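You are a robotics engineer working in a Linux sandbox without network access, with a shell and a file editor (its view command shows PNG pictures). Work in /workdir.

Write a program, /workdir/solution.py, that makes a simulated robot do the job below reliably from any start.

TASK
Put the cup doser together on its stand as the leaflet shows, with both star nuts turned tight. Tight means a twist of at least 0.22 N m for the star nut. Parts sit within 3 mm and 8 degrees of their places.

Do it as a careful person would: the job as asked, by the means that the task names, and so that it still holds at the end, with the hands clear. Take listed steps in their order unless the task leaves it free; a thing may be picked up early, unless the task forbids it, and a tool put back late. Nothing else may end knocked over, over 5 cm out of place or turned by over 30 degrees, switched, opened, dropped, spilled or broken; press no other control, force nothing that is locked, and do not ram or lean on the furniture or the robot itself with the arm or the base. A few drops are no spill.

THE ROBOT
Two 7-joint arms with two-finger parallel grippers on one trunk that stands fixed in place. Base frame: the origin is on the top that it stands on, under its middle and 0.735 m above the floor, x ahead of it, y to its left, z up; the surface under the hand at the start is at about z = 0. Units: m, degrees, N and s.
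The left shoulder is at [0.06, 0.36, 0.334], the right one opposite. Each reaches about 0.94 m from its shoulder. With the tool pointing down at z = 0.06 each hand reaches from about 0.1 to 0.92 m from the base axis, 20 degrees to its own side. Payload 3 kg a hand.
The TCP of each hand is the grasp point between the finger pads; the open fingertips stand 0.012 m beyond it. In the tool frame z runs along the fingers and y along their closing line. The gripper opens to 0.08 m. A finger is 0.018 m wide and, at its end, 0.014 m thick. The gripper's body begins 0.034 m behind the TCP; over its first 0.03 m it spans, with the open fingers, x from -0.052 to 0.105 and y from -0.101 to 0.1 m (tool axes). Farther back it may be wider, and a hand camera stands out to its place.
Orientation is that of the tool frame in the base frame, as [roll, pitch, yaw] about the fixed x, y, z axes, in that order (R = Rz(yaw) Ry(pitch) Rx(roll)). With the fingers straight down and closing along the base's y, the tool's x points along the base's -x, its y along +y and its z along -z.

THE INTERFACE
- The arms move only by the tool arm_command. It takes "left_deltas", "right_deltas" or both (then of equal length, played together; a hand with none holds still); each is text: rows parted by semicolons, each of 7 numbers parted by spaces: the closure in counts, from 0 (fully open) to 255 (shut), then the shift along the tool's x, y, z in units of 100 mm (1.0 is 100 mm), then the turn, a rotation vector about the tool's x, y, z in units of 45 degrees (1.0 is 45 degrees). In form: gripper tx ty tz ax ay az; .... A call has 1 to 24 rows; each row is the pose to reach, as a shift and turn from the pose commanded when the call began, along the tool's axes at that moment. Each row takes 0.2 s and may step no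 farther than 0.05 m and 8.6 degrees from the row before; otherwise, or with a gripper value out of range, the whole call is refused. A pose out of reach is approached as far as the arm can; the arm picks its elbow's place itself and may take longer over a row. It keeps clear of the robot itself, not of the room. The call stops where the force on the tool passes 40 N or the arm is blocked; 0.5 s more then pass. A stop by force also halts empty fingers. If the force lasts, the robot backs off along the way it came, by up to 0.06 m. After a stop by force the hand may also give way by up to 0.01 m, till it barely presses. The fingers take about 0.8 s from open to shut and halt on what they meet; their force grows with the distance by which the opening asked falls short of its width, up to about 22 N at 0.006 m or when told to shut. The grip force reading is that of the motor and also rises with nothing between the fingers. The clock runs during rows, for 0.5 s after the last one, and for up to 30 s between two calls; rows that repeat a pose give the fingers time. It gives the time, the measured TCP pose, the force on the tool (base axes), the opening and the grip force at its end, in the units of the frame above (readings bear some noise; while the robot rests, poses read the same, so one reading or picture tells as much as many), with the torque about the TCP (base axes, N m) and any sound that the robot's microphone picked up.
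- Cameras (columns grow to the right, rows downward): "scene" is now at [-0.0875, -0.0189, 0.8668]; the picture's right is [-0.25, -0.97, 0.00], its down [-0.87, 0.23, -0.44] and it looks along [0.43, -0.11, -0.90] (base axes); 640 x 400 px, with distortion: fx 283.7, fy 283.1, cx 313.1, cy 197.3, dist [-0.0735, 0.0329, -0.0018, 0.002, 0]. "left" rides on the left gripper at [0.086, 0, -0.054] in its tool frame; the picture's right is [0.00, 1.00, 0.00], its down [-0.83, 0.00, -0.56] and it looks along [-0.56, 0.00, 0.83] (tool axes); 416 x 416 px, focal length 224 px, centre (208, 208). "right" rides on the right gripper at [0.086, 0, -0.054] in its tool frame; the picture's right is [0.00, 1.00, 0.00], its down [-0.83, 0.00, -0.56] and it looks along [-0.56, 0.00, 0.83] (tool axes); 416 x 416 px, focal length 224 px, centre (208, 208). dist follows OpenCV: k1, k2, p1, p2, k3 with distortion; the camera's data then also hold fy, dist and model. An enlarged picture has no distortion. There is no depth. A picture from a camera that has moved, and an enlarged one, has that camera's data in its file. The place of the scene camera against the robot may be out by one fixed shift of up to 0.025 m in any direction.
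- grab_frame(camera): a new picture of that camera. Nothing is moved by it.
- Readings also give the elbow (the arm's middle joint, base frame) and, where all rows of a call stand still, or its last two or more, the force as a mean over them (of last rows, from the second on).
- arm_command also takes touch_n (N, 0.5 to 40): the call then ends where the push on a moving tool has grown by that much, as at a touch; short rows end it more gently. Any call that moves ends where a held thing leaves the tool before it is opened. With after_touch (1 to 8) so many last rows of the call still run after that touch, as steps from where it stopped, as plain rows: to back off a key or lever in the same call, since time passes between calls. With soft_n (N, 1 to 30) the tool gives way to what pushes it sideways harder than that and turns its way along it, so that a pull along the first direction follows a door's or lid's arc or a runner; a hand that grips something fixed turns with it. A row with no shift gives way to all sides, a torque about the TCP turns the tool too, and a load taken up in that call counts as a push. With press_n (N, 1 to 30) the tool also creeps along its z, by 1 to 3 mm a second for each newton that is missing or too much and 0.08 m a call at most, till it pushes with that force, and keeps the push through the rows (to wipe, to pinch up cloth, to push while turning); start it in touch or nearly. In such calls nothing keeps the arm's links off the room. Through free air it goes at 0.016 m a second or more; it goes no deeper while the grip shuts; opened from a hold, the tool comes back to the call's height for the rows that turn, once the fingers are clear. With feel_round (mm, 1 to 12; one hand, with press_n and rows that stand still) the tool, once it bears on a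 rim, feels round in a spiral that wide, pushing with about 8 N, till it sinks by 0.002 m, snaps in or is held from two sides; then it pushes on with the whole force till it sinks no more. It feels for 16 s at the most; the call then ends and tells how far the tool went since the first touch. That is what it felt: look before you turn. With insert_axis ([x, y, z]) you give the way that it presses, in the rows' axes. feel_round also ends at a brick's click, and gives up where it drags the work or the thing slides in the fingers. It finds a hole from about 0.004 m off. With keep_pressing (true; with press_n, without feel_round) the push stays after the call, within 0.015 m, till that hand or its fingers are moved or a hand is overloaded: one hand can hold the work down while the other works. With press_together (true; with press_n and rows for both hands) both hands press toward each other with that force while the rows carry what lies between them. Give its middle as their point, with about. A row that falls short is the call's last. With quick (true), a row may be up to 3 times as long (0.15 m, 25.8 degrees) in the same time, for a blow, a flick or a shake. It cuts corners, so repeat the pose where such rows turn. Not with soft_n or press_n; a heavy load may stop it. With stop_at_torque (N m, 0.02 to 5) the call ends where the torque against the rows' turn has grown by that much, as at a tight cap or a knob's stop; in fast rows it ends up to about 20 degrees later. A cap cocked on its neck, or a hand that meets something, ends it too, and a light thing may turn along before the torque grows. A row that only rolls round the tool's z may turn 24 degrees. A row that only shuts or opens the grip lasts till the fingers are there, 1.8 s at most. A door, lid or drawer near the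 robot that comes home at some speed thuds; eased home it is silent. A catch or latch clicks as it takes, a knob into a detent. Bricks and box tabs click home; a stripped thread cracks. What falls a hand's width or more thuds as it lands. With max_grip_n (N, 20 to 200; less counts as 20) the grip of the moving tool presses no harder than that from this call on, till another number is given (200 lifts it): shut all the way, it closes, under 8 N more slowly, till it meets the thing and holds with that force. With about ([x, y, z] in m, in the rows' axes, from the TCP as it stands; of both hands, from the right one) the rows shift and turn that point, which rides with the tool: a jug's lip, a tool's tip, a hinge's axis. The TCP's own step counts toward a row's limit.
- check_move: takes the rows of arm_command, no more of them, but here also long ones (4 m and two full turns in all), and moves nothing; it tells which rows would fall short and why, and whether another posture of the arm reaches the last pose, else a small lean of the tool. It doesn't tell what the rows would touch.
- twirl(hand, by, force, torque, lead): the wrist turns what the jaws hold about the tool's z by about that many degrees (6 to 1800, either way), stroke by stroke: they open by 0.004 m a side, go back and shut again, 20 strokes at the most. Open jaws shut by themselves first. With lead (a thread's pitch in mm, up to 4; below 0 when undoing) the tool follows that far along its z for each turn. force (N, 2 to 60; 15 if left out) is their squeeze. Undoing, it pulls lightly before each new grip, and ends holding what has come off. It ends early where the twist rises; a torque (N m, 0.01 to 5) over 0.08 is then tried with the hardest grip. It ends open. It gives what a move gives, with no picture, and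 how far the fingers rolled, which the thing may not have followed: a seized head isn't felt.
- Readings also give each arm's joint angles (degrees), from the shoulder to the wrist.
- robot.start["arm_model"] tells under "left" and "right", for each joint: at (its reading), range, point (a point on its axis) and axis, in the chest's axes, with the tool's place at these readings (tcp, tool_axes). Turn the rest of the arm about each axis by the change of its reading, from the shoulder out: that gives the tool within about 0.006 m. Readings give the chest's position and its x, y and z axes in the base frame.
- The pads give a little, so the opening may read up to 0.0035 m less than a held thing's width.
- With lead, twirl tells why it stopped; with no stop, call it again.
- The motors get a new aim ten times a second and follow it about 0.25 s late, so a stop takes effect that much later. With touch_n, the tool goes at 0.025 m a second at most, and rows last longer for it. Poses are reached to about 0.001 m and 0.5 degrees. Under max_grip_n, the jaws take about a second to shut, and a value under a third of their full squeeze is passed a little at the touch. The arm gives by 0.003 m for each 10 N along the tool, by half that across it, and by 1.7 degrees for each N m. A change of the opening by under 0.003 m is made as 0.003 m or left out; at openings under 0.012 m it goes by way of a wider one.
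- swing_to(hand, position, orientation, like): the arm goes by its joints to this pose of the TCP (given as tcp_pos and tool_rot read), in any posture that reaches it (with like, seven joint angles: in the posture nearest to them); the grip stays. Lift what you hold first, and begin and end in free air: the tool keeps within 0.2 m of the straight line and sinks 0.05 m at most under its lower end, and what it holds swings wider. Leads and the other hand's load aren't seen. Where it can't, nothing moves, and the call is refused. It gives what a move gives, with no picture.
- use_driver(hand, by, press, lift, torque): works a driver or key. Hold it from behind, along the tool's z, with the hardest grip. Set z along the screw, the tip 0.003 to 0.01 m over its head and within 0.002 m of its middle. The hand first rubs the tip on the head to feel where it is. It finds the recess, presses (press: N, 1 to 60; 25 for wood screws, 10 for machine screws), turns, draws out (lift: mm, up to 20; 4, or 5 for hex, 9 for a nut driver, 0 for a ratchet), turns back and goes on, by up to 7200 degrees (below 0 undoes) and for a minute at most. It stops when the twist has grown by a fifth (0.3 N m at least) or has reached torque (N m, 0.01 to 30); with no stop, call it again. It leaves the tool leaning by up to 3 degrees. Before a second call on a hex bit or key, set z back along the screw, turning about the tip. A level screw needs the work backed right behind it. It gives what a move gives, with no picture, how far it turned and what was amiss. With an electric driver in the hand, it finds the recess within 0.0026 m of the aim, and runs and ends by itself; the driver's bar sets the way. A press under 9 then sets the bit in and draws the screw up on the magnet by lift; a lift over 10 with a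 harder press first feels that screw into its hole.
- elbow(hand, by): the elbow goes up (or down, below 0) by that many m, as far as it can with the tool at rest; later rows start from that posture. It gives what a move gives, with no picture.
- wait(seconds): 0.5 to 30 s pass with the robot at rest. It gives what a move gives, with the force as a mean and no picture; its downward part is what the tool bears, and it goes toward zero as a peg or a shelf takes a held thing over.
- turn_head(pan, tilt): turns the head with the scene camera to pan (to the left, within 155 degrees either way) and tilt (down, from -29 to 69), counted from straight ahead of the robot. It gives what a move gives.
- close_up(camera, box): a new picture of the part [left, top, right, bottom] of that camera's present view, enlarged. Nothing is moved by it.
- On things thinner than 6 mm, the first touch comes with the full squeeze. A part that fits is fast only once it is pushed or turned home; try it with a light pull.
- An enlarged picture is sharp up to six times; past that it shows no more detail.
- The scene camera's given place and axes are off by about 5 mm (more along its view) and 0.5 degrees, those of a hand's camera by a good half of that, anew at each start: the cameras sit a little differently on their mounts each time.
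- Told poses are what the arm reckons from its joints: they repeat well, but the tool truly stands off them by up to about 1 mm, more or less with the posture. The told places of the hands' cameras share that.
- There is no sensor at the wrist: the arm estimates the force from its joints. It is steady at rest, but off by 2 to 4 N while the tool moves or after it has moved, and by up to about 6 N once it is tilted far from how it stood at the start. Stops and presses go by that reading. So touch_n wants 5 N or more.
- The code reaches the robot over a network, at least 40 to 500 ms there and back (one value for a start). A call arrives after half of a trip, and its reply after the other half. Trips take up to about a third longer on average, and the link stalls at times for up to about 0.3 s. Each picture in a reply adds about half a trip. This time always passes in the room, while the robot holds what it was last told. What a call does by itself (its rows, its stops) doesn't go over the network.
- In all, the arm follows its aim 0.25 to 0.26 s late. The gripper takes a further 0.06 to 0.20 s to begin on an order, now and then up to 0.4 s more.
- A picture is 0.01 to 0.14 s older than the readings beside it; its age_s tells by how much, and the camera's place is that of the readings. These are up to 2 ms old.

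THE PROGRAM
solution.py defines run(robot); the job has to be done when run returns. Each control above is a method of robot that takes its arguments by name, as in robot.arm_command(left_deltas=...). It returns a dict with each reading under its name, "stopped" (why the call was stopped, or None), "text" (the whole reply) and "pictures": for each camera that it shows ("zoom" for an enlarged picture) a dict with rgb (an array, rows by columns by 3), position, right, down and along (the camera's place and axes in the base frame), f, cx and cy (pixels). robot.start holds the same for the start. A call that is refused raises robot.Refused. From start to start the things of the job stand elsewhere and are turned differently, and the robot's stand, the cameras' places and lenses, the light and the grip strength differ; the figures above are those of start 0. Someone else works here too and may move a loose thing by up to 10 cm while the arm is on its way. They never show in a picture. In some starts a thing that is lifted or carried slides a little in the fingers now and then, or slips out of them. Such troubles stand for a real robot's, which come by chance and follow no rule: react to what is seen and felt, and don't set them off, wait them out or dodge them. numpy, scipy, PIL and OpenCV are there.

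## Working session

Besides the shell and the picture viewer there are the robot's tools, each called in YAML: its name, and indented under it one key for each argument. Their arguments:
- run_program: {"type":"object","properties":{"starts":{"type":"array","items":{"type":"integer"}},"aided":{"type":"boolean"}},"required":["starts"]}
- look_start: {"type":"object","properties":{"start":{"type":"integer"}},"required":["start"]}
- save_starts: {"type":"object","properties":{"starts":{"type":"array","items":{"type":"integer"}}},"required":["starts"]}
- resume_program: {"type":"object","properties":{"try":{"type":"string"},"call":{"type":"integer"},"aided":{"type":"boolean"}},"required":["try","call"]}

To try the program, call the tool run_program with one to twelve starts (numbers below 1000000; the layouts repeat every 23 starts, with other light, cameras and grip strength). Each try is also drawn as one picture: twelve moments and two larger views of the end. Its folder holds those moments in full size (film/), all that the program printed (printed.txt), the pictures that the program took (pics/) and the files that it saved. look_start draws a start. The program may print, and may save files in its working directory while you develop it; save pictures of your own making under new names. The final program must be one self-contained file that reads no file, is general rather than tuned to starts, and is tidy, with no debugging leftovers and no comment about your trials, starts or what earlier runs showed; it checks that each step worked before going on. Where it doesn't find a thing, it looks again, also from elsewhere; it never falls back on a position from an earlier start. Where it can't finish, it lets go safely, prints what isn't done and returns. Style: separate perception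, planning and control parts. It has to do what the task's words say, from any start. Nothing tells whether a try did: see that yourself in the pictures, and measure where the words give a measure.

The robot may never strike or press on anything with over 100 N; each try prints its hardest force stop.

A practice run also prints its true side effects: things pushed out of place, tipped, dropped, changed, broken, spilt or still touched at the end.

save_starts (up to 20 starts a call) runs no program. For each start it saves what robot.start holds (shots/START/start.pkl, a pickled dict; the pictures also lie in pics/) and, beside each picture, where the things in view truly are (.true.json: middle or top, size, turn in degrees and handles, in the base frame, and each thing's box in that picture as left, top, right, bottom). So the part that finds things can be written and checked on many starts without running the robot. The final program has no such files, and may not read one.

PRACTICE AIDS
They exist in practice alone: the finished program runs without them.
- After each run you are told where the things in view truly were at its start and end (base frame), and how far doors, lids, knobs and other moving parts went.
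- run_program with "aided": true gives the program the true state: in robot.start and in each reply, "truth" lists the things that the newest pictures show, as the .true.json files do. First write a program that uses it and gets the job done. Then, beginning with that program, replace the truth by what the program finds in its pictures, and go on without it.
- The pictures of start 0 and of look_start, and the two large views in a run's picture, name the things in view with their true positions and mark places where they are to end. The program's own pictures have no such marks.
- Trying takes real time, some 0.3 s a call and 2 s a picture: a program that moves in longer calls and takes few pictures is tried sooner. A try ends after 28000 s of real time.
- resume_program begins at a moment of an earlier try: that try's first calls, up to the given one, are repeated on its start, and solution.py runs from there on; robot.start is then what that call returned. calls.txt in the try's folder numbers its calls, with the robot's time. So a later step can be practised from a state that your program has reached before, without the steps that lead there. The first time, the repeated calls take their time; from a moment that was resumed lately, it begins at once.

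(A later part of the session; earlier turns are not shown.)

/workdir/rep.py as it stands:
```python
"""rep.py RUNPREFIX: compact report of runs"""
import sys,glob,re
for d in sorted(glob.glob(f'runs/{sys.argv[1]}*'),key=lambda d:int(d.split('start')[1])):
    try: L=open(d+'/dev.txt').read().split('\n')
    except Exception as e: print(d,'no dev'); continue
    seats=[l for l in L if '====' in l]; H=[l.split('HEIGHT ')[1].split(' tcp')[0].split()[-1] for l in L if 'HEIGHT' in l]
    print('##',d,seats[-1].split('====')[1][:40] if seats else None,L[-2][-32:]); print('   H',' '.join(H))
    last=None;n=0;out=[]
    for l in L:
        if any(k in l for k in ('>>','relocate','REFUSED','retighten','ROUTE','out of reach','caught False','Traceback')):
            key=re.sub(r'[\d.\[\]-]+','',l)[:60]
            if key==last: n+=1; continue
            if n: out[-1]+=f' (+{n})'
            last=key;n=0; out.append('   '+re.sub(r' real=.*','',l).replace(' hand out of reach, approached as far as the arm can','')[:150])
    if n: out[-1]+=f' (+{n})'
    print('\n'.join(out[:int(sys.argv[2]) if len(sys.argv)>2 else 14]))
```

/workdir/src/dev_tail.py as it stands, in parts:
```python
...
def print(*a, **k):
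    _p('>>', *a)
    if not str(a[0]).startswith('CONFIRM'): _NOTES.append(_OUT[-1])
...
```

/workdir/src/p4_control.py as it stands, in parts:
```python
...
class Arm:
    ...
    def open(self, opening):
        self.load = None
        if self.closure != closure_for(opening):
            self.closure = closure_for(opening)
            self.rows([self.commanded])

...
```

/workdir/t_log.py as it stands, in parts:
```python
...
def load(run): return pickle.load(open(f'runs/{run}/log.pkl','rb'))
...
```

```bash
cd /workdir && python3 rep.py 020_start9 40 | grep -v "no clear way for the left"| cut -c1-170; grep -n -A12 "==== 0 " runs/020_start3/dev.txt | grep -v extra | cut -c1-170 | tail -3; grep -n -B9 -A3 "HEIGHT" runs/020_start3/dev.txt | grep -v extra | cut -c1-170 | head -24
```

```text
## runs/020_start9  17 scraper t=1328.9 real=3963 cpu=787 [839] END real 4354 cpu 1171
   H 0.2 0.5 -0.8 -2.5 -1.5 -0.9 -2.3 -0.8 -2.0 -0.9 0.5 0.4 0.2 -0.0 -1.2 0.2 1.1
   [214] >> Trying again: the right hand cannot go in that way.
   [300] >> Trying again: the thrust ring is no longer where it was.
   [472] >> Trying again: there is no clear way for the right arm. (+2)
   [535] relocate dose spacer [0.224, -0.323] t=844.5
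   [546] relocate dose spacer [0.224, -0.323] t=859.2
   [552] relocate dose spacer [0.224, -0.323] t=859.2
   [558] relocate dose spacer [0.224, -0.323] t=859.2
   [820] REFUSED swing_to was refused: it found no way there; nothing moved {'hand': 'right', 'position': array([ 0.342, -0.218,  0.189]), 'orientation':
   [838]   ROUTE exhausted 4.0 [ 146.    60.7 -109.7  164.4   63.7   67.2  -78.9] [ 39.5307  36.2637  -1.0024  99.5816   0.8511  44.162  -33.5   ] [np.fl
   [838] >> Trying again: there is no clear way for the right arm.
   [839]   ROUTE exhausted 12.9 [ 146.    60.7 -109.7  164.4   63.7   67.3  -78.9] [-90.   5.   0.  95.   0.  80.   0.] [np.float64(0.0101), np.float64(0
   [839] >> Trying again: there is no clear way for the right arm.
   [839]   ROUTE exhausted 11.7 [ 146.    60.7 -109.7  164.4   63.7   67.3  -78.9] [-90.   5.   0.  95.   0.  80.   0.] [np.float64(0.0101), np.float64(0
   [839] >> Trying again: there is no clear way for the right arm.
   [839]   ROUTE exhausted 11.7 [ 146.    60.7 -109.7  164.4   63.7   67.3  -78.9] [-90.   5.   0.  95.   0.  80.   0.] [np.float64(0.0101), np.float64(0
   [839] >> Trying again: there is no clear way for the right arm.
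   [839]   ROUTE exhausted 11.8 [ 146.    60.7 -109.7  164.4   63.7   67.3  -78.9] [-90.   5.   0.  95.   0.  80.   0.] [np.float64(0.0101), np.float64(0
   [839] >> Trying again: there is no clear way for the right arm.
   [839]   ROUTE exhausted 11.9 [ 146.    60.7 -109.7  164.4   63.7   67.3  -78.9] [-90.   5.   0.  95.   0.  80.   0.] [np.float64(0.0101), np.float64(0
   [839] >> Trying again: there is no clear way for the right arm.
   [839]   ROUTE exhausted 11.7 [ 146.    60.7 -109.7  164.4   63.7   67.3  -78.9] [-90.   5.   0.  95.   0.  80.   0.] [np.float64(0.0101), np.float64(0
   [839] >> Trying again: there is no clear way for the right arm.
   [839]   ROUTE exhausted 11.8 [ 146.    60.7 -109.7  164.4   63.7   67.3  -78.9] [-90.   5.   0.  95.   0.  80.   0.] [np.float64(0.0101), np.float64(0
   [839] >> Trying again: there is no clear way for the right arm.
   [839]   ROUTE exhausted 11.8 [ 146.    60.7 -109.7  164.4   63.7   67.3  -78.9] [-90.   5.   0.  95.   0.  80.   0.] [np.float64(0.0101), np.float64(0
   [839] >> Trying again: there is no clear way for the right arm.
   [839]   ROUTE exhausted 11.6 [ 146.    60.7 -109.7  164.4   63.7   67.3  -78.9] [-90.   5.   0.  95.   0.  80.   0.] [np.float64(0.0101), np.float64(0
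   [839] >> Trying again: there is no clear way for the right arm.
   [839]   ROUTE exhausted 11.6 [ 146.    60.7 -109.7  164.4   63.7   67.3  -78.9] [-90.   5.   0.  95.   0.  80.   0.] [np.float64(0.0101), np.float64(0
   [839] >> Trying again: there is no clear way for the right arm.
   [839]   ROUTE exhausted 11.5 [ 146.    60.7 -109.7  164.4   63.7   67.3  -78.9] [-90.   5.   0.  95.   0.  80.   0.] [np.float64(0.0101), np.float64(0
   [839] >> Trying again: there is no clear way for the right arm.
   [839]   ROUTE exhausted 11.5 [ 146.    60.7 -109.7  164.4   63.7   67.3  -78.9] [-90.   5.   0.  95.   0.  80.   0.] [np.float64(0.0101), np.float64(0
   [839] >> Trying again: there is no clear way for the right arm.
317-[425]   swung left 3 [ 52.8   1.2   3.  135.9  -0.3  43.2 -48.9] dq [-3.  0.  3. -0.  0.  0. -0.] elbow off 0.001 err 0.0007 0.34
319-[427]   fit p150 measure_load post sleeve sup 0.72 shown 0.86 col 0.17 d [0.   0.67 0.41] r [ 0.34  0.02 -0.04]
320-[427]   locate p150 measure_load post sleeve sup 0.76 shown 0.86 col 0.17 d [-0.09  1.17  0.43] r [0.9  0.13 4.62]
320-[427]   locate p150 measure_load post sleeve sup 0.76 shown 0.86 col 0.17 d [-0.09  1.17  0.43] r [0.9  0.13 4.62]
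321-[427]   fit p150 sight_seat stand sup 0.58 shown 0.76 d [-0.19  0.61 -0.02] r [0.   0.   0.11]
322-[429]   fit p151 measure_load post sleeve sup 0.74 shown 0.86 col 0.18 d [0.1  0.46 0.21] r [ 0.22  0.03 -0.01]
323-[429]   locate p151 measure_load post sleeve sup 0.76 shown 0.85 col 0.18 d [0.01 0.8  0.23] r [0.56 0.11 3.99]
324-[429]   fit p151 sight_seat stand sup 0.62 shown 0.61 d [ 0.09 -0.19 -0.03] r [ 0.01 -0.01  0.04]
325-[432] slide_home seated 81.8 short 6.0 t=856.6 real=3267 cpu=794
326-[433]   pushed 7  to 164.8 at 164.9 F [-1.4, 1.4, 0.2]
327-[434]   pushed 14  to 87.8 at 88.0 F [-2.1, 0.7, 1.9]
328-[437]   fit p152 sight_seat stand sup 0.52 shown 0.61 d [-0.18  0.23  0.22] r [-0.    0.   -0.02]
329:[437] HEIGHT post sleeve 3.1 tcp 0.2158
330-[437] press_home 3.1 t=868.1 real=3287 cpu=794
331-[442]   pushed 28  to 87.8 at 96.0 F [-3.4, 1.6, 0.3]
332-[446]   fit p153 sight_seat stand sup 0.54 shown 0.60 d [ 0.01 -0.1   0.18] r [-0.   -0.01 -0.02]
333:[446] HEIGHT post sleeve 3.2 tcp 0.2161
334-[446] press_home 3.2 t=880.4 real=3306 cpu=795
335-[451]   pushed 28  to 87.8 at 96.2 F [0.8, 1.1, 0.1]
336-[455]   fit p154 sight_seat stand sup 0.55 shown 0.60 d [-0.1   0.1   0.14] r [-0.   -0.01 -0.  ]
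337:[455] HEIGHT post sleeve 3.2 tcp 0.2156
338-[455] press_home 3.2 t=892.9 real=3323 cpu=796
339-[460]   pushed 28  to 87.8 at 96.0 F [-1.9, 0.1, 1.0]
340-[464]   fit p155 sight_seat stand sup 0.54 shown 0.60 d [ 0.09 -0.29  0.09] r [-0.   -0.01 -0.03]
341:[464] HEIGHT post sleeve 3.0 tcp 0.2154
342-[464] fit_part ==== 1 thrust ring t=905.1 real=3339 cpu=796
343-[464] relocate thrust ring [0.021, 0.218] t=905.1 real=3342 cpu=798
```

```bash
cd /workdir && grep -v "extra" runs/020_start9/dev.txt | awk -F'[][]' '$2>=800 && $2<=838' | grep -v "  fit \|locate" | cut -c1-260 | head -20; python3 - <<'E'
import pickle,numpy as np
L=pickle.load(open('/workdir/runs/020_start9/log.pkl','rb'))
for i,c in enumerate(L['calls'][806:839],807):
    if 'right_joint angles' in c[2]: print(i,c[0],c[2]['right_tcp_pos'],c[2]['right_joint angles'],np.round(c[1].get('like',[])))
    else: print(i,c[0],c[2]['text'][:100] if c[0]=='check_move' else '')
E
```

```text
[808]   swung right 4 [ 48.6  58.4 -91.9 166.3  79.6  60.  -40.4] dq [-0. -3. -0. -0. -1. -2.  1.] elbow off 0.015 err 0.0015 0.32
[810] grip right cup liner [0.187, -0.634] cost 30.1 tilt 0 q [ 48.6  58.4 -91.9 166.3  79.6  60.  -40.4] t=1278.6 real=3427 cpu=426
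[815] line_up right w 0.0322 held [ 0.4372  0.     43.5979] t=1287.0 real=3438 cpu=426
[820] REFUSED swing_to was refused: it found no way there; nothing moved {'hand': 'right', 'position': array([ 0.342, -0.218,  0.189]), 'orientation': array([ 179.9,    0.4, -119.2]), 'like': array([ 94.2  ,  24.552, -61.804, 166.577,  37.786,  55.159, -60.486
[820]   swung right 4 [ 145.6   62.3 -108.9  164.3   64.8   68.3  -79.4] dq [ 120.   89. -110.   -5.   64.   31.  -44.] elbow off 0.308 err 0.0009 0.31
[825] slide_home seated 85.9 short 2.0 t=1303.7 real=3476 cpu=427
[826]   pushed 7  to 107.9 at 109.3 F [0.6, 0.7, 5.4]
[827]   pushed 22  to 65.9 at 83.3 F [3.8, 1.0, 3.9]
[828] press_home 3.4 t=1311.3 real=3543 cpu=427
[833]   pushed 28  to 87.9 at 92.9 F [-1.3, 0.8, 4.8]
[837] HEIGHT cup liner 1.1 tcp 0.1893
[837] fit_part ==== 17 scraper t=1321.6 real=3578 cpu=428
[838]   ROUTE exhausted 4.0 [ 146.    60.7 -109.7  164.4   63.7   67.2  -78.9] [ 39.5307  36.2637  -1.0024  99.5816   0.8511  44.162  -33.5   ] [np.float64(0.0101), np.float64(0.0109)]
[838] >> Trying again: there is no clear way for the right arm.
[838] fit_part ==== 17 scraper t=1323.0 real=3587 cpu=432
807 swing_to [0.1875, -0.6334, 0.1132] [50.1, 42.9, -95.5, 167.2, 71.2, 45.7, -36.6] [ 36.  48. -85. 167.  62.  55. -29.]
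808 swing_to [0.1878, -0.6334, 0.114] [48.6, 58.4, -91.9, 166.3, 79.6, 60.0, -40.4] [ 49.  61. -92. 166.  81.  62. -41.]
809 check_move every row is in reach
810 close_up 
811 arm_command [0.1868, -0.6341, 0.0639] [39.7, 57.1, -78.1, 163.9, 91.7, 55.4, -46.3] []
812 close_up 
813 arm_command [0.1871, -0.6347, 0.0436] [35.9, 57.7, -72.7, 162.4, 96.0, 54.3, -48.5] []
814 arm_command [0.1873, -0.6345, 0.0436] [36.2, 57.8, -72.5, 162.3, 95.7, 54.0, -48.0] []
815 arm_command [0.1865, -0.6335, 0.1147] [48.9, 58.2, -92.0, 166.6, 79.9, 59.3, -40.6] []
816 check_move every row is in reach
817 arm_command [0.3397, -0.4601, 0.1818] [75.5, 42.2, -97.7, 146.6, 36.9, 87.0, -57.1] []
818 arm_command [0.3418, -0.2175, 0.1889] [145.3, 62.9, -108.7, 164.2, 65.2, 68.9, -79.6] []
819 swing_to [0.3418, -0.2175, 0.189] [145.3, 62.9, -108.7, 164.2, 65.1, 68.9, -79.6] [128.  50. -93. 165.  56.  64. -73.]
820 swing_to [0.3419, -0.2175, 0.189] [145.6, 62.3, -108.9, 164.3, 64.8, 68.3, -79.4] [111.  37. -77. 166.  47.  60. -67.]
821 check_move every row is in reach
822 close_up 
823 arm_command [0.3421, -0.2171, 0.1194] [138.4, 55.9, -92.6, 164.4, 77.7, 58.1, -84.2] []
824 close_up 
825 arm_command [0.3421, -0.2179, 0.1176] [138.0, 55.8, -92.2, 164.3, 78.0, 57.8, -84.5] []
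826 arm_command [0.3415, -0.2176, 0.1093] [136.8, 55.2, -90.0, 164.1, 79.8, 56.7, -85.2] []
827 arm_command [0.3426, -0.2171, 0.0833] [132.2, 53.9, -82.6, 162.9, 85.3, 53.2, -87.6] []
828 arm_command [0.3426, -0.2171, 0.0835] [132.1, 53.9, -82.7, 162.9, 85.2, 53.3, -87.6] []
829 arm_command [0.3419, -0.2184, 0.103] [135.3, 53.7, -88.4, 163.9, 80.5, 55.3, -85.9] []
830 arm_command [0.342, -0.2184, 0.1029] [135.3, 53.7, -88.4, 163.9, 80.5, 55.3, -85.9] []
831 arm_command [0.3418, -0.2179, 0.1029] [135.3, 53.7, -88.4, 163.8, 80.5, 55.3, -85.8] []
832 arm_command [0.3419, -0.2184, 0.0925] [133.7, 53.2, -85.4, 163.6, 83.0, 53.6, -86.9] []
833 arm_command [0.3419, -0.2183, 0.0929] [133.6, 53.1, -85.6, 163.5, 82.6, 53.8, -86.9] []
834 arm_command [0.3408, -0.2185, 0.1024] [135.5, 53.2, -88.4, 164.0, 80.4, 54.8, -85.7] []
835 arm_command [0.3408, -0.2185, 0.1024] [135.5, 53.2, -88.4, 164.0, 80.4, 54.8, -85.7] []
836 arm_command [0.3418, -0.2183, 0.1893] [146.0, 60.7, -109.7, 164.4, 63.7, 67.3, -78.9] []
837 close_up 
838 arm_command [0.3418, -0.2184, 0.1891] [146.0, 60.7, -109.7, 164.4, 63.7, 67.2, -78.9] []
839 arm_command [0.3418, -0.2184, 0.1891] [146.0, 60.7, -109.7, 164.4, 63.7, 67.3, -78.9] []
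```

```bash
cd /workdir && grep -v "extra" runs/020_start7/dev.txt | awk -F'[][]' '$2>=1060 && $2<=1120' | grep -v "review" | sed 's/ real=.*//' | cut -c1-175 | head -32; echo ...;  grep -v "extra\|ROUTE" runs/020_start7/dev.txt | awk -F'[][]' '$2>=1218 && $2<=1384' | grep -v "review\|sight_seat" | sed 's/ real=.*//' | cut -c1-175 | head -75
```

```text
[1065]   discover [258, 259, 260, 261, 262, 263, 264, 265] ['scraper [0.594, 0.366]', 'star nut [0.243, 0.002]', 'star nut [0.084, 0.186]'] missing []
[1069]   swung left 1 [-36.1  17.5  33.4 136.4 -19.3  30.1   9.8] dq [-34.   3.  32.  -1. -18.   1.  13.] elbow off 0.054 err 0.0001 0.26
[1071] grip left scraper [0.592, 0.365] cost 14.4 tilt 0 q [-36.1  17.5  33.4 136.4 -19.3  30.1   9.8] t=1812.6
[1073]   locate p267 grip scraper sup 0.84 shown 1.00 col 0.93 d [0.25 0.16 0.23] r [-0.03 -0.21 -0.03]
[1076] line_up left w 0.0297 held [ 0.3752  0.     18.8994] t=1823.0
[1082] >> Trying again: there is no clear way for the left arm.
[1082] fit_part ==== 17 scraper t=1823.0
[1082] line_up left w 0.0297 held [ 0.3752  0.     18.8994] t=1823.0
[1082] put_down  t=1823.0
[1084]   swung left 1 [-46.2  10.3  51.9 150.9 -19.7  24.1 -36.6] dq [-52.   4.  48.  -1. -19.   2.  13.] elbow off 0.049 err 0.0010 0.22
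[1087]   call arm_command left {'touch_n': 5} stopped: stopped in row 7 (left hand): the force on the tool changed by as much as was asked [0.4808, 0.2892, 0.0189] F [0.0, -0.
[1089] >> Trying again: the scraper has to be gripped anew.
[1090] fit_part ==== 17 scraper t=1847.0
[1094]   swung left 2 [ 61.6   8.1 -49.4 151.2  15.1  24.3 118.4] dq [-24. -10.  20.   2. -22.  -5.  15.] elbow off 0.067 err 0.0002 0.19
[1096] grip left scraper [0.496, 0.263] cost 14.3 tilt 0 q [ 61.6   8.1 -49.4 151.2  15.1  24.3 118.4] t=1856.0
[1098]   locate p269 grip scraper sup 0.89 shown 1.00 col 0.98 d [ 0.06 -0.16  0.92] r [0.14 0.06 0.13]
[1101] line_up left w 0.0297 held [-0.0391  0.     19.2   ] t=1865.7
[1107] >> Trying again: there is no clear way for the left arm.
[1107] fit_part ==== 17 scraper t=1865.7
[1107] line_up left w 0.0297 held [-0.0391  0.     19.2   ] t=1865.7
[1107] put_down  t=1865.7
[1110]   swung left 1 [ 32.2   6.5 -21.6 151.5   5.9  22.5 -54.7] dq [ 26.   1. -24.  -0.   7.   0.  -5.] elbow off 0.017 err 0.0003 0.14
[1113]   call arm_command left {'touch_n': 5} stopped: stopped in row 8 (left hand): the force on the tool changed by as much as was asked [0.4801, 0.29, 0.0192] F [-0.8, 0.2,
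[1115] >> Trying again: the scraper has to be gripped anew.
[1116] fit_part ==== 17 scraper t=1885.0
[1120]   swung left 1 [-22.4  15.6 -76.4  95.   15.4  81.6 -10.4] dq [ 68.  11. -76.   0.  15.   2. -10.] elbow off 0.066 err 0.0019 0.22
...
[1220] line_up right w 0.0386 held [ 0.4959  0.     24.3992] t=2033.7
[1226] >> Trying again: there is no clear way for the right arm.
[1226] fit_part ==== 18 star nut t=2033.7
[1226] line_up right w 0.0386 held [ 0.4959  0.     24.3992] t=2033.7
[1232] >> Trying again: there is no clear way for the right arm.
[1232] fit_part ==== 18 star nut t=2033.7
[1232] line_up right w 0.0386 held [ 0.4959  0.     24.3992] t=2033.7
[1238] >> Trying again: there is no clear way for the right arm.
[1238] fit_part ==== 18 star nut t=2033.7
[1238] line_up right w 0.0386 held [ 0.4959  0.     24.3992] t=2033.7
[1244]   swung right 1 [  53.6   17.1    1.3  122.    -0.4   40.9 -124.9] dq [-0.  0.  0.  0. -0. -0.  0.] elbow off 0.001 err 0.0010 0.27
[1247] >> Trying again: the right hand cannot go in that way.
[1247] fit_part ==== 18 star nut t=2050.3
[1247] line_up right w 0.0386 held [ 0.4959  0.     24.3992] t=2050.3
[1249]   swung right 1 [ 56.8  17.   -1.8 122.1   0.6  40.7 -95.9] dq [ 3. -0. -3.  0.  1. -0. -1.] elbow off 0.004 err 0.0004 0.39
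[1252] >> Trying again: the right hand cannot go in that way.
[1252] fit_part ==== 18 star nut t=2053.9
[1252] line_up right w 0.0386 held [ 0.4959  0.     24.3992] t=2053.9
[1252] put_down  t=2053.9
[1254]   swung right 1 [ 82.7  13.5  -9.9 138.9   4.8  27.8  38.5] dq [ 12.   0. -12.   0.   6.   0.  -4.] elbow off 0.016 err 0.0006 0.32
[1257]   call arm_command right {'touch_n': 5} stopped: stopped in row 8 (right hand): the force on the tool changed by as much as was asked [0.2106, 0.1109, 0.0243] F [-0.4, 
[1259] >> Trying again: the star nut has to be gripped anew.
[1259] fit_part ==== 18 star nut t=2069.2
[1264]   swung right 2 [-23.6  15.  -74.6  94.6  14.5  81.5 -10.1] dq [ 66.  10. -75.  -0.  14.   2. -10.] elbow off 0.063 err 0.0004 0.22
[1267] >> Trying again: there is no clear way for the left arm.
[1267] fit_part ==== 18 star nut t=2089.6
[1267] >> Trying again: there is no clear way for the left arm.
[1267] fit_part ==== 18 star nut t=2089.6
[1267] >> Trying again: there is no clear way for the left arm.
[1267] fit_part ==== 18 star nut t=2089.6
[1267] relocate star nut [0.21, 0.111] t=2089.6
[1274]   swung right 2 [ 70.   13.4   2.5 138.7  -1.2  28.   43.9] dq [-2.  0.  2. -0. -1.  0.  1.] elbow off 0.002 err 0.0027 0.15
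[1276] grip right star nut [0.21, 0.111] cost 1.2 tilt 0 q [ 70.   13.4   2.5 138.7  -1.2  28.   43.9] t=2136.1
[1278]   locate p283 grip star nut sup 0.78 shown 1.00 col 1.00 d [ 0.   -0.23  0.43] r [ 0.04 -0.06 -0.25]
[1282]   fit p284 measure_load star nut sup 0.70 shown 1.00 col 1.00 d [0.15 0.34 0.26] r [ 0.02 -0.04  0.05]
[1282]   locate p284 measure_load star nut sup 0.71 shown 1.00 col 1.00 d [-0.39  0.    0.78] r [-0.02 -0.13 -0.04]
[1282] put_down  t=2147.6
[1284]   swung right 1 [ 67.6   9.8   3.3 144.5  -1.5  25.7  42.1] dq [-2. -0.  1.  0. -1. -0.  1.] elbow off 0.002 err 0.0007 0.26
[1287]   call arm_command right {'touch_n': 5} stopped: stopped in row 7 (right hand): the force on the tool changed by as much as was asked [0.2095, 0.0796, 0.0248] F [-0.4, 
[1293]   swung right 2 [-26.2  12.7 -70.7  94.8  11.8  81.   -8.2] dq [ 64.   8. -71.  -0.  12.   1.  -8.] elbow off 0.052 err 0.0016 0.32
[1302] >> Trying again: there is no clear way for the left arm.
[1302] fit_part ==== 18 star nut t=2180.1
[1305]   swung left 1 [ 16.7 -13.9  54.2 169.5  32.1  21.8  10.2] dq [-46.  -4.  56.  -1.  33.   3. -22.] elbow off 0.070 err 0.0011 0.19
[1307] grip left star nut [0.21, 0.079] cost 11.9 tilt 0 q [ 16.7 -13.9  54.2 169.5  32.1  21.8  10.2] t=2193.6
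[1309]   locate p286 grip star nut sup 0.80 shown 1.00 col 1.00 d [-0.04  0.01  0.64] r [-0.04 -0.06  0.03]
[1312] line_up left w 0.0386 held [-0.2058  0.     23.7993] t=2204.4
[1314]   swung left 1 [-38.6 -24.   80.5 150.9  38.   40.3  99.9] dq [-2. -3.  2. -0.  4.  2. -3.] elbow off 0.020 err 0.0007 0.27
[1317] >> Trying again: the left hand cannot go in that way.
[1317] fit_part ==== 18 star nut t=2210.3
[1317] line_up left w 0.0386 held [-0.2058  0.     23.7993] t=2210.3
[1317] put_down  t=2210.3
[1320]   swung left 1 [-15.6  -7.3  30.6 167.3  11.6  19.3 -56.4] dq [-27.  -1.  30.  -0.  11.   1.  -8.] elbow off 0.023 err 0.0003 0.22
[1323]   call arm_command left {'touch_n': 5} stopped: stopped in row 6 (left hand): the force on the tool changed by as much as was asked [0.3906, 0.29, 0.0242] F [-1.3, 1.7,
[1325] >> Trying again: the star nut has to be gripped anew.
[1325] fit_part ==== 18 star nut t=2255.3
[1325] relocate star nut [0.391, 0.29] t=2255.3
[1328]   swung left 1 [-23.6  -8.2  39.9 167.   16.   19.9 -59.4] dq [-34.  -2.  39.  -0.  16.   1. -11.] elbow off 0.032 err 0.0004 0.24
[1330] grip left star nut [0.39, 0.291] cost 3.6 tilt 0 q [-23.6  -8.2  39.9 167.   16.   19.9 -59.4] t=2265.3
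[1332]   locate p288 grip star nut sup 0.83 shown 1.00 col 1.00 d [ 0.21 -0.12  0.67] r [-0.07 -0.03  0.5 ]
[1336]   fit p289 measure_load star nut sup 0.71 shown 1.00 col 1.00 d [ 0.31 -0.34  0.45] r [-0.02  0.01  0.07]
[1336]   locate p289 measure_load star nut sup 0.72 shown 1.00 col 1.00 d [-0.44  0.5   1.33] r [-0.06  0.12 -0.02]
[1336] put_down  t=2276.9
[1338]   swung left 1 [-29.9  -8.7  47.  167.   19.9  20.  -62. ] dq [-41.  -2.  46.  -1.  19.   1. -14.] elbow off 0.039 err 0.0007 0.29
[1340]   call arm_command left {'touch_n': 10} stopped: stopped in row 2 (left hand): the held thing left the tool [0.3895, 0.2909, 0.086] F [-0.9, 0.8, 0.5] T [0.02, -0.17, -
[1340] >> Trying again: the star nut slipped out of the fingers.
[1341] fit_part ==== 18 star nut t=2312.4
[1341] take_stock  t=2312.4
[1344]   swung left 1 [-77.6   5.1 -13.1  95.1   1.   80.   -0.8] dq [ 12.   0. -13.   0.   1.   0.  -1.] elbow off 0.005 err 0.0007 0.10
[1353]   discover [290, 291, 292, 293, 294, 295, 296, 297] ['star nut [0.394, 0.295]', 'star nut [0.084, 0.186]'] missing []
[1353] relocate star nut [0.394, 0.295] t=2321.0
[1361]   swung right 2 [61.6 47.7  1.7 78.9 -1.5 53.3  8.7] dq [-1. -0.  1.  0. -1. -0.  0.] elbow off 0.003 err 0.0011 0.20
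[1363] grip right star nut [0.392, 0.294] cost 0.8 tilt 0 q [61.6 47.7  1.7 78.9 -1.5 53.3  8.7] t=2352.9
[1365]   locate p299 grip star nut sup 0.80 shown 1.00 col 1.00 d [-0.07  0.14  0.37] r [ 0.07 -0.06  0.19]
[1369]   fit p300 measure_load star nut sup 0.76 shown 1.00 col 1.00 d [-0.2   0.21  0.23] r [ 0.03 -0.   -0.02]
[1369]   locate p300 measure_load star nut sup 0.77 shown 1.00 col 1.00 d [-0.58 -0.28  0.73] r [ 0.08  0.04 -0.01]
```

```bash
cd /workdir && python3 - <<'E'
import pickle,numpy as np,glob
m=[]
for f in glob.glob('/workdir/runs/020_start[2379]/log.pkl')+glob.glob('/workdir/runs/017_start*/log.pkl'):
    L=pickle.load(open(f,'rb'))
    m.append(max(c[2][s+'_joint angles'][3] for c in L['calls'] for s in('left','right') if s+'_joint angles' in c[2]))
print(m)
S=pickle.load(open(glob.glob('/workdir/shots/*/start.pkl')[0],'rb')); print([j['range'] for j in S['arm_model']['right']['joints']] if 'joints' in S['arm_model']['right'] else S['arm_model']['right'])
E
```

```text
[172.4, 170.4, 170.9, 168.3, 167.3, 172.1, 158.8, 165.3]
{'at': [35.4, 1.04, 5.11, 114.13, -0.11, 64.82, 40.55], 'range': [[-164.0, 164.0], [-99.0, 99.0], [-164.0, 164.0], [6.0, 174.0], [-164.0, 164.0], [-33.0, 179.0], [-209.0, 119.0]], 'point': [[0.06, -0.36, 0.0], [0.06, -0.36, 0.0], [0.0647, -0.3567, 0.316], [0.1274, -0.3031, 0.3145], [0.4182, -0.0544, 0.2258], [0.4182, -0.0544, 0.2258], [0.4851, 0.0028, 0.1188]], 'axis': [[0.0, 0.0, 1.0], [-0.5793, 0.8151, 0.0], [0.0149, 0.0106, 0.9998], [-0.6497, 0.7602, 0.0016], [0.6876, 0.5885, -0.4254], [-0.6503, 0.7597, -0.0001], [0.0002, 0.0, -1.0]], 'slides': [False, False, False, False, False, False, False], 'tcp': [0.4851, 0.0029, 0.0188], 'tool_axes': [[-1.0, -0.0002, -0.0002], [-0.0002, 1.0, 0.0], [0.0002, 0.0, -1.0]]}
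```

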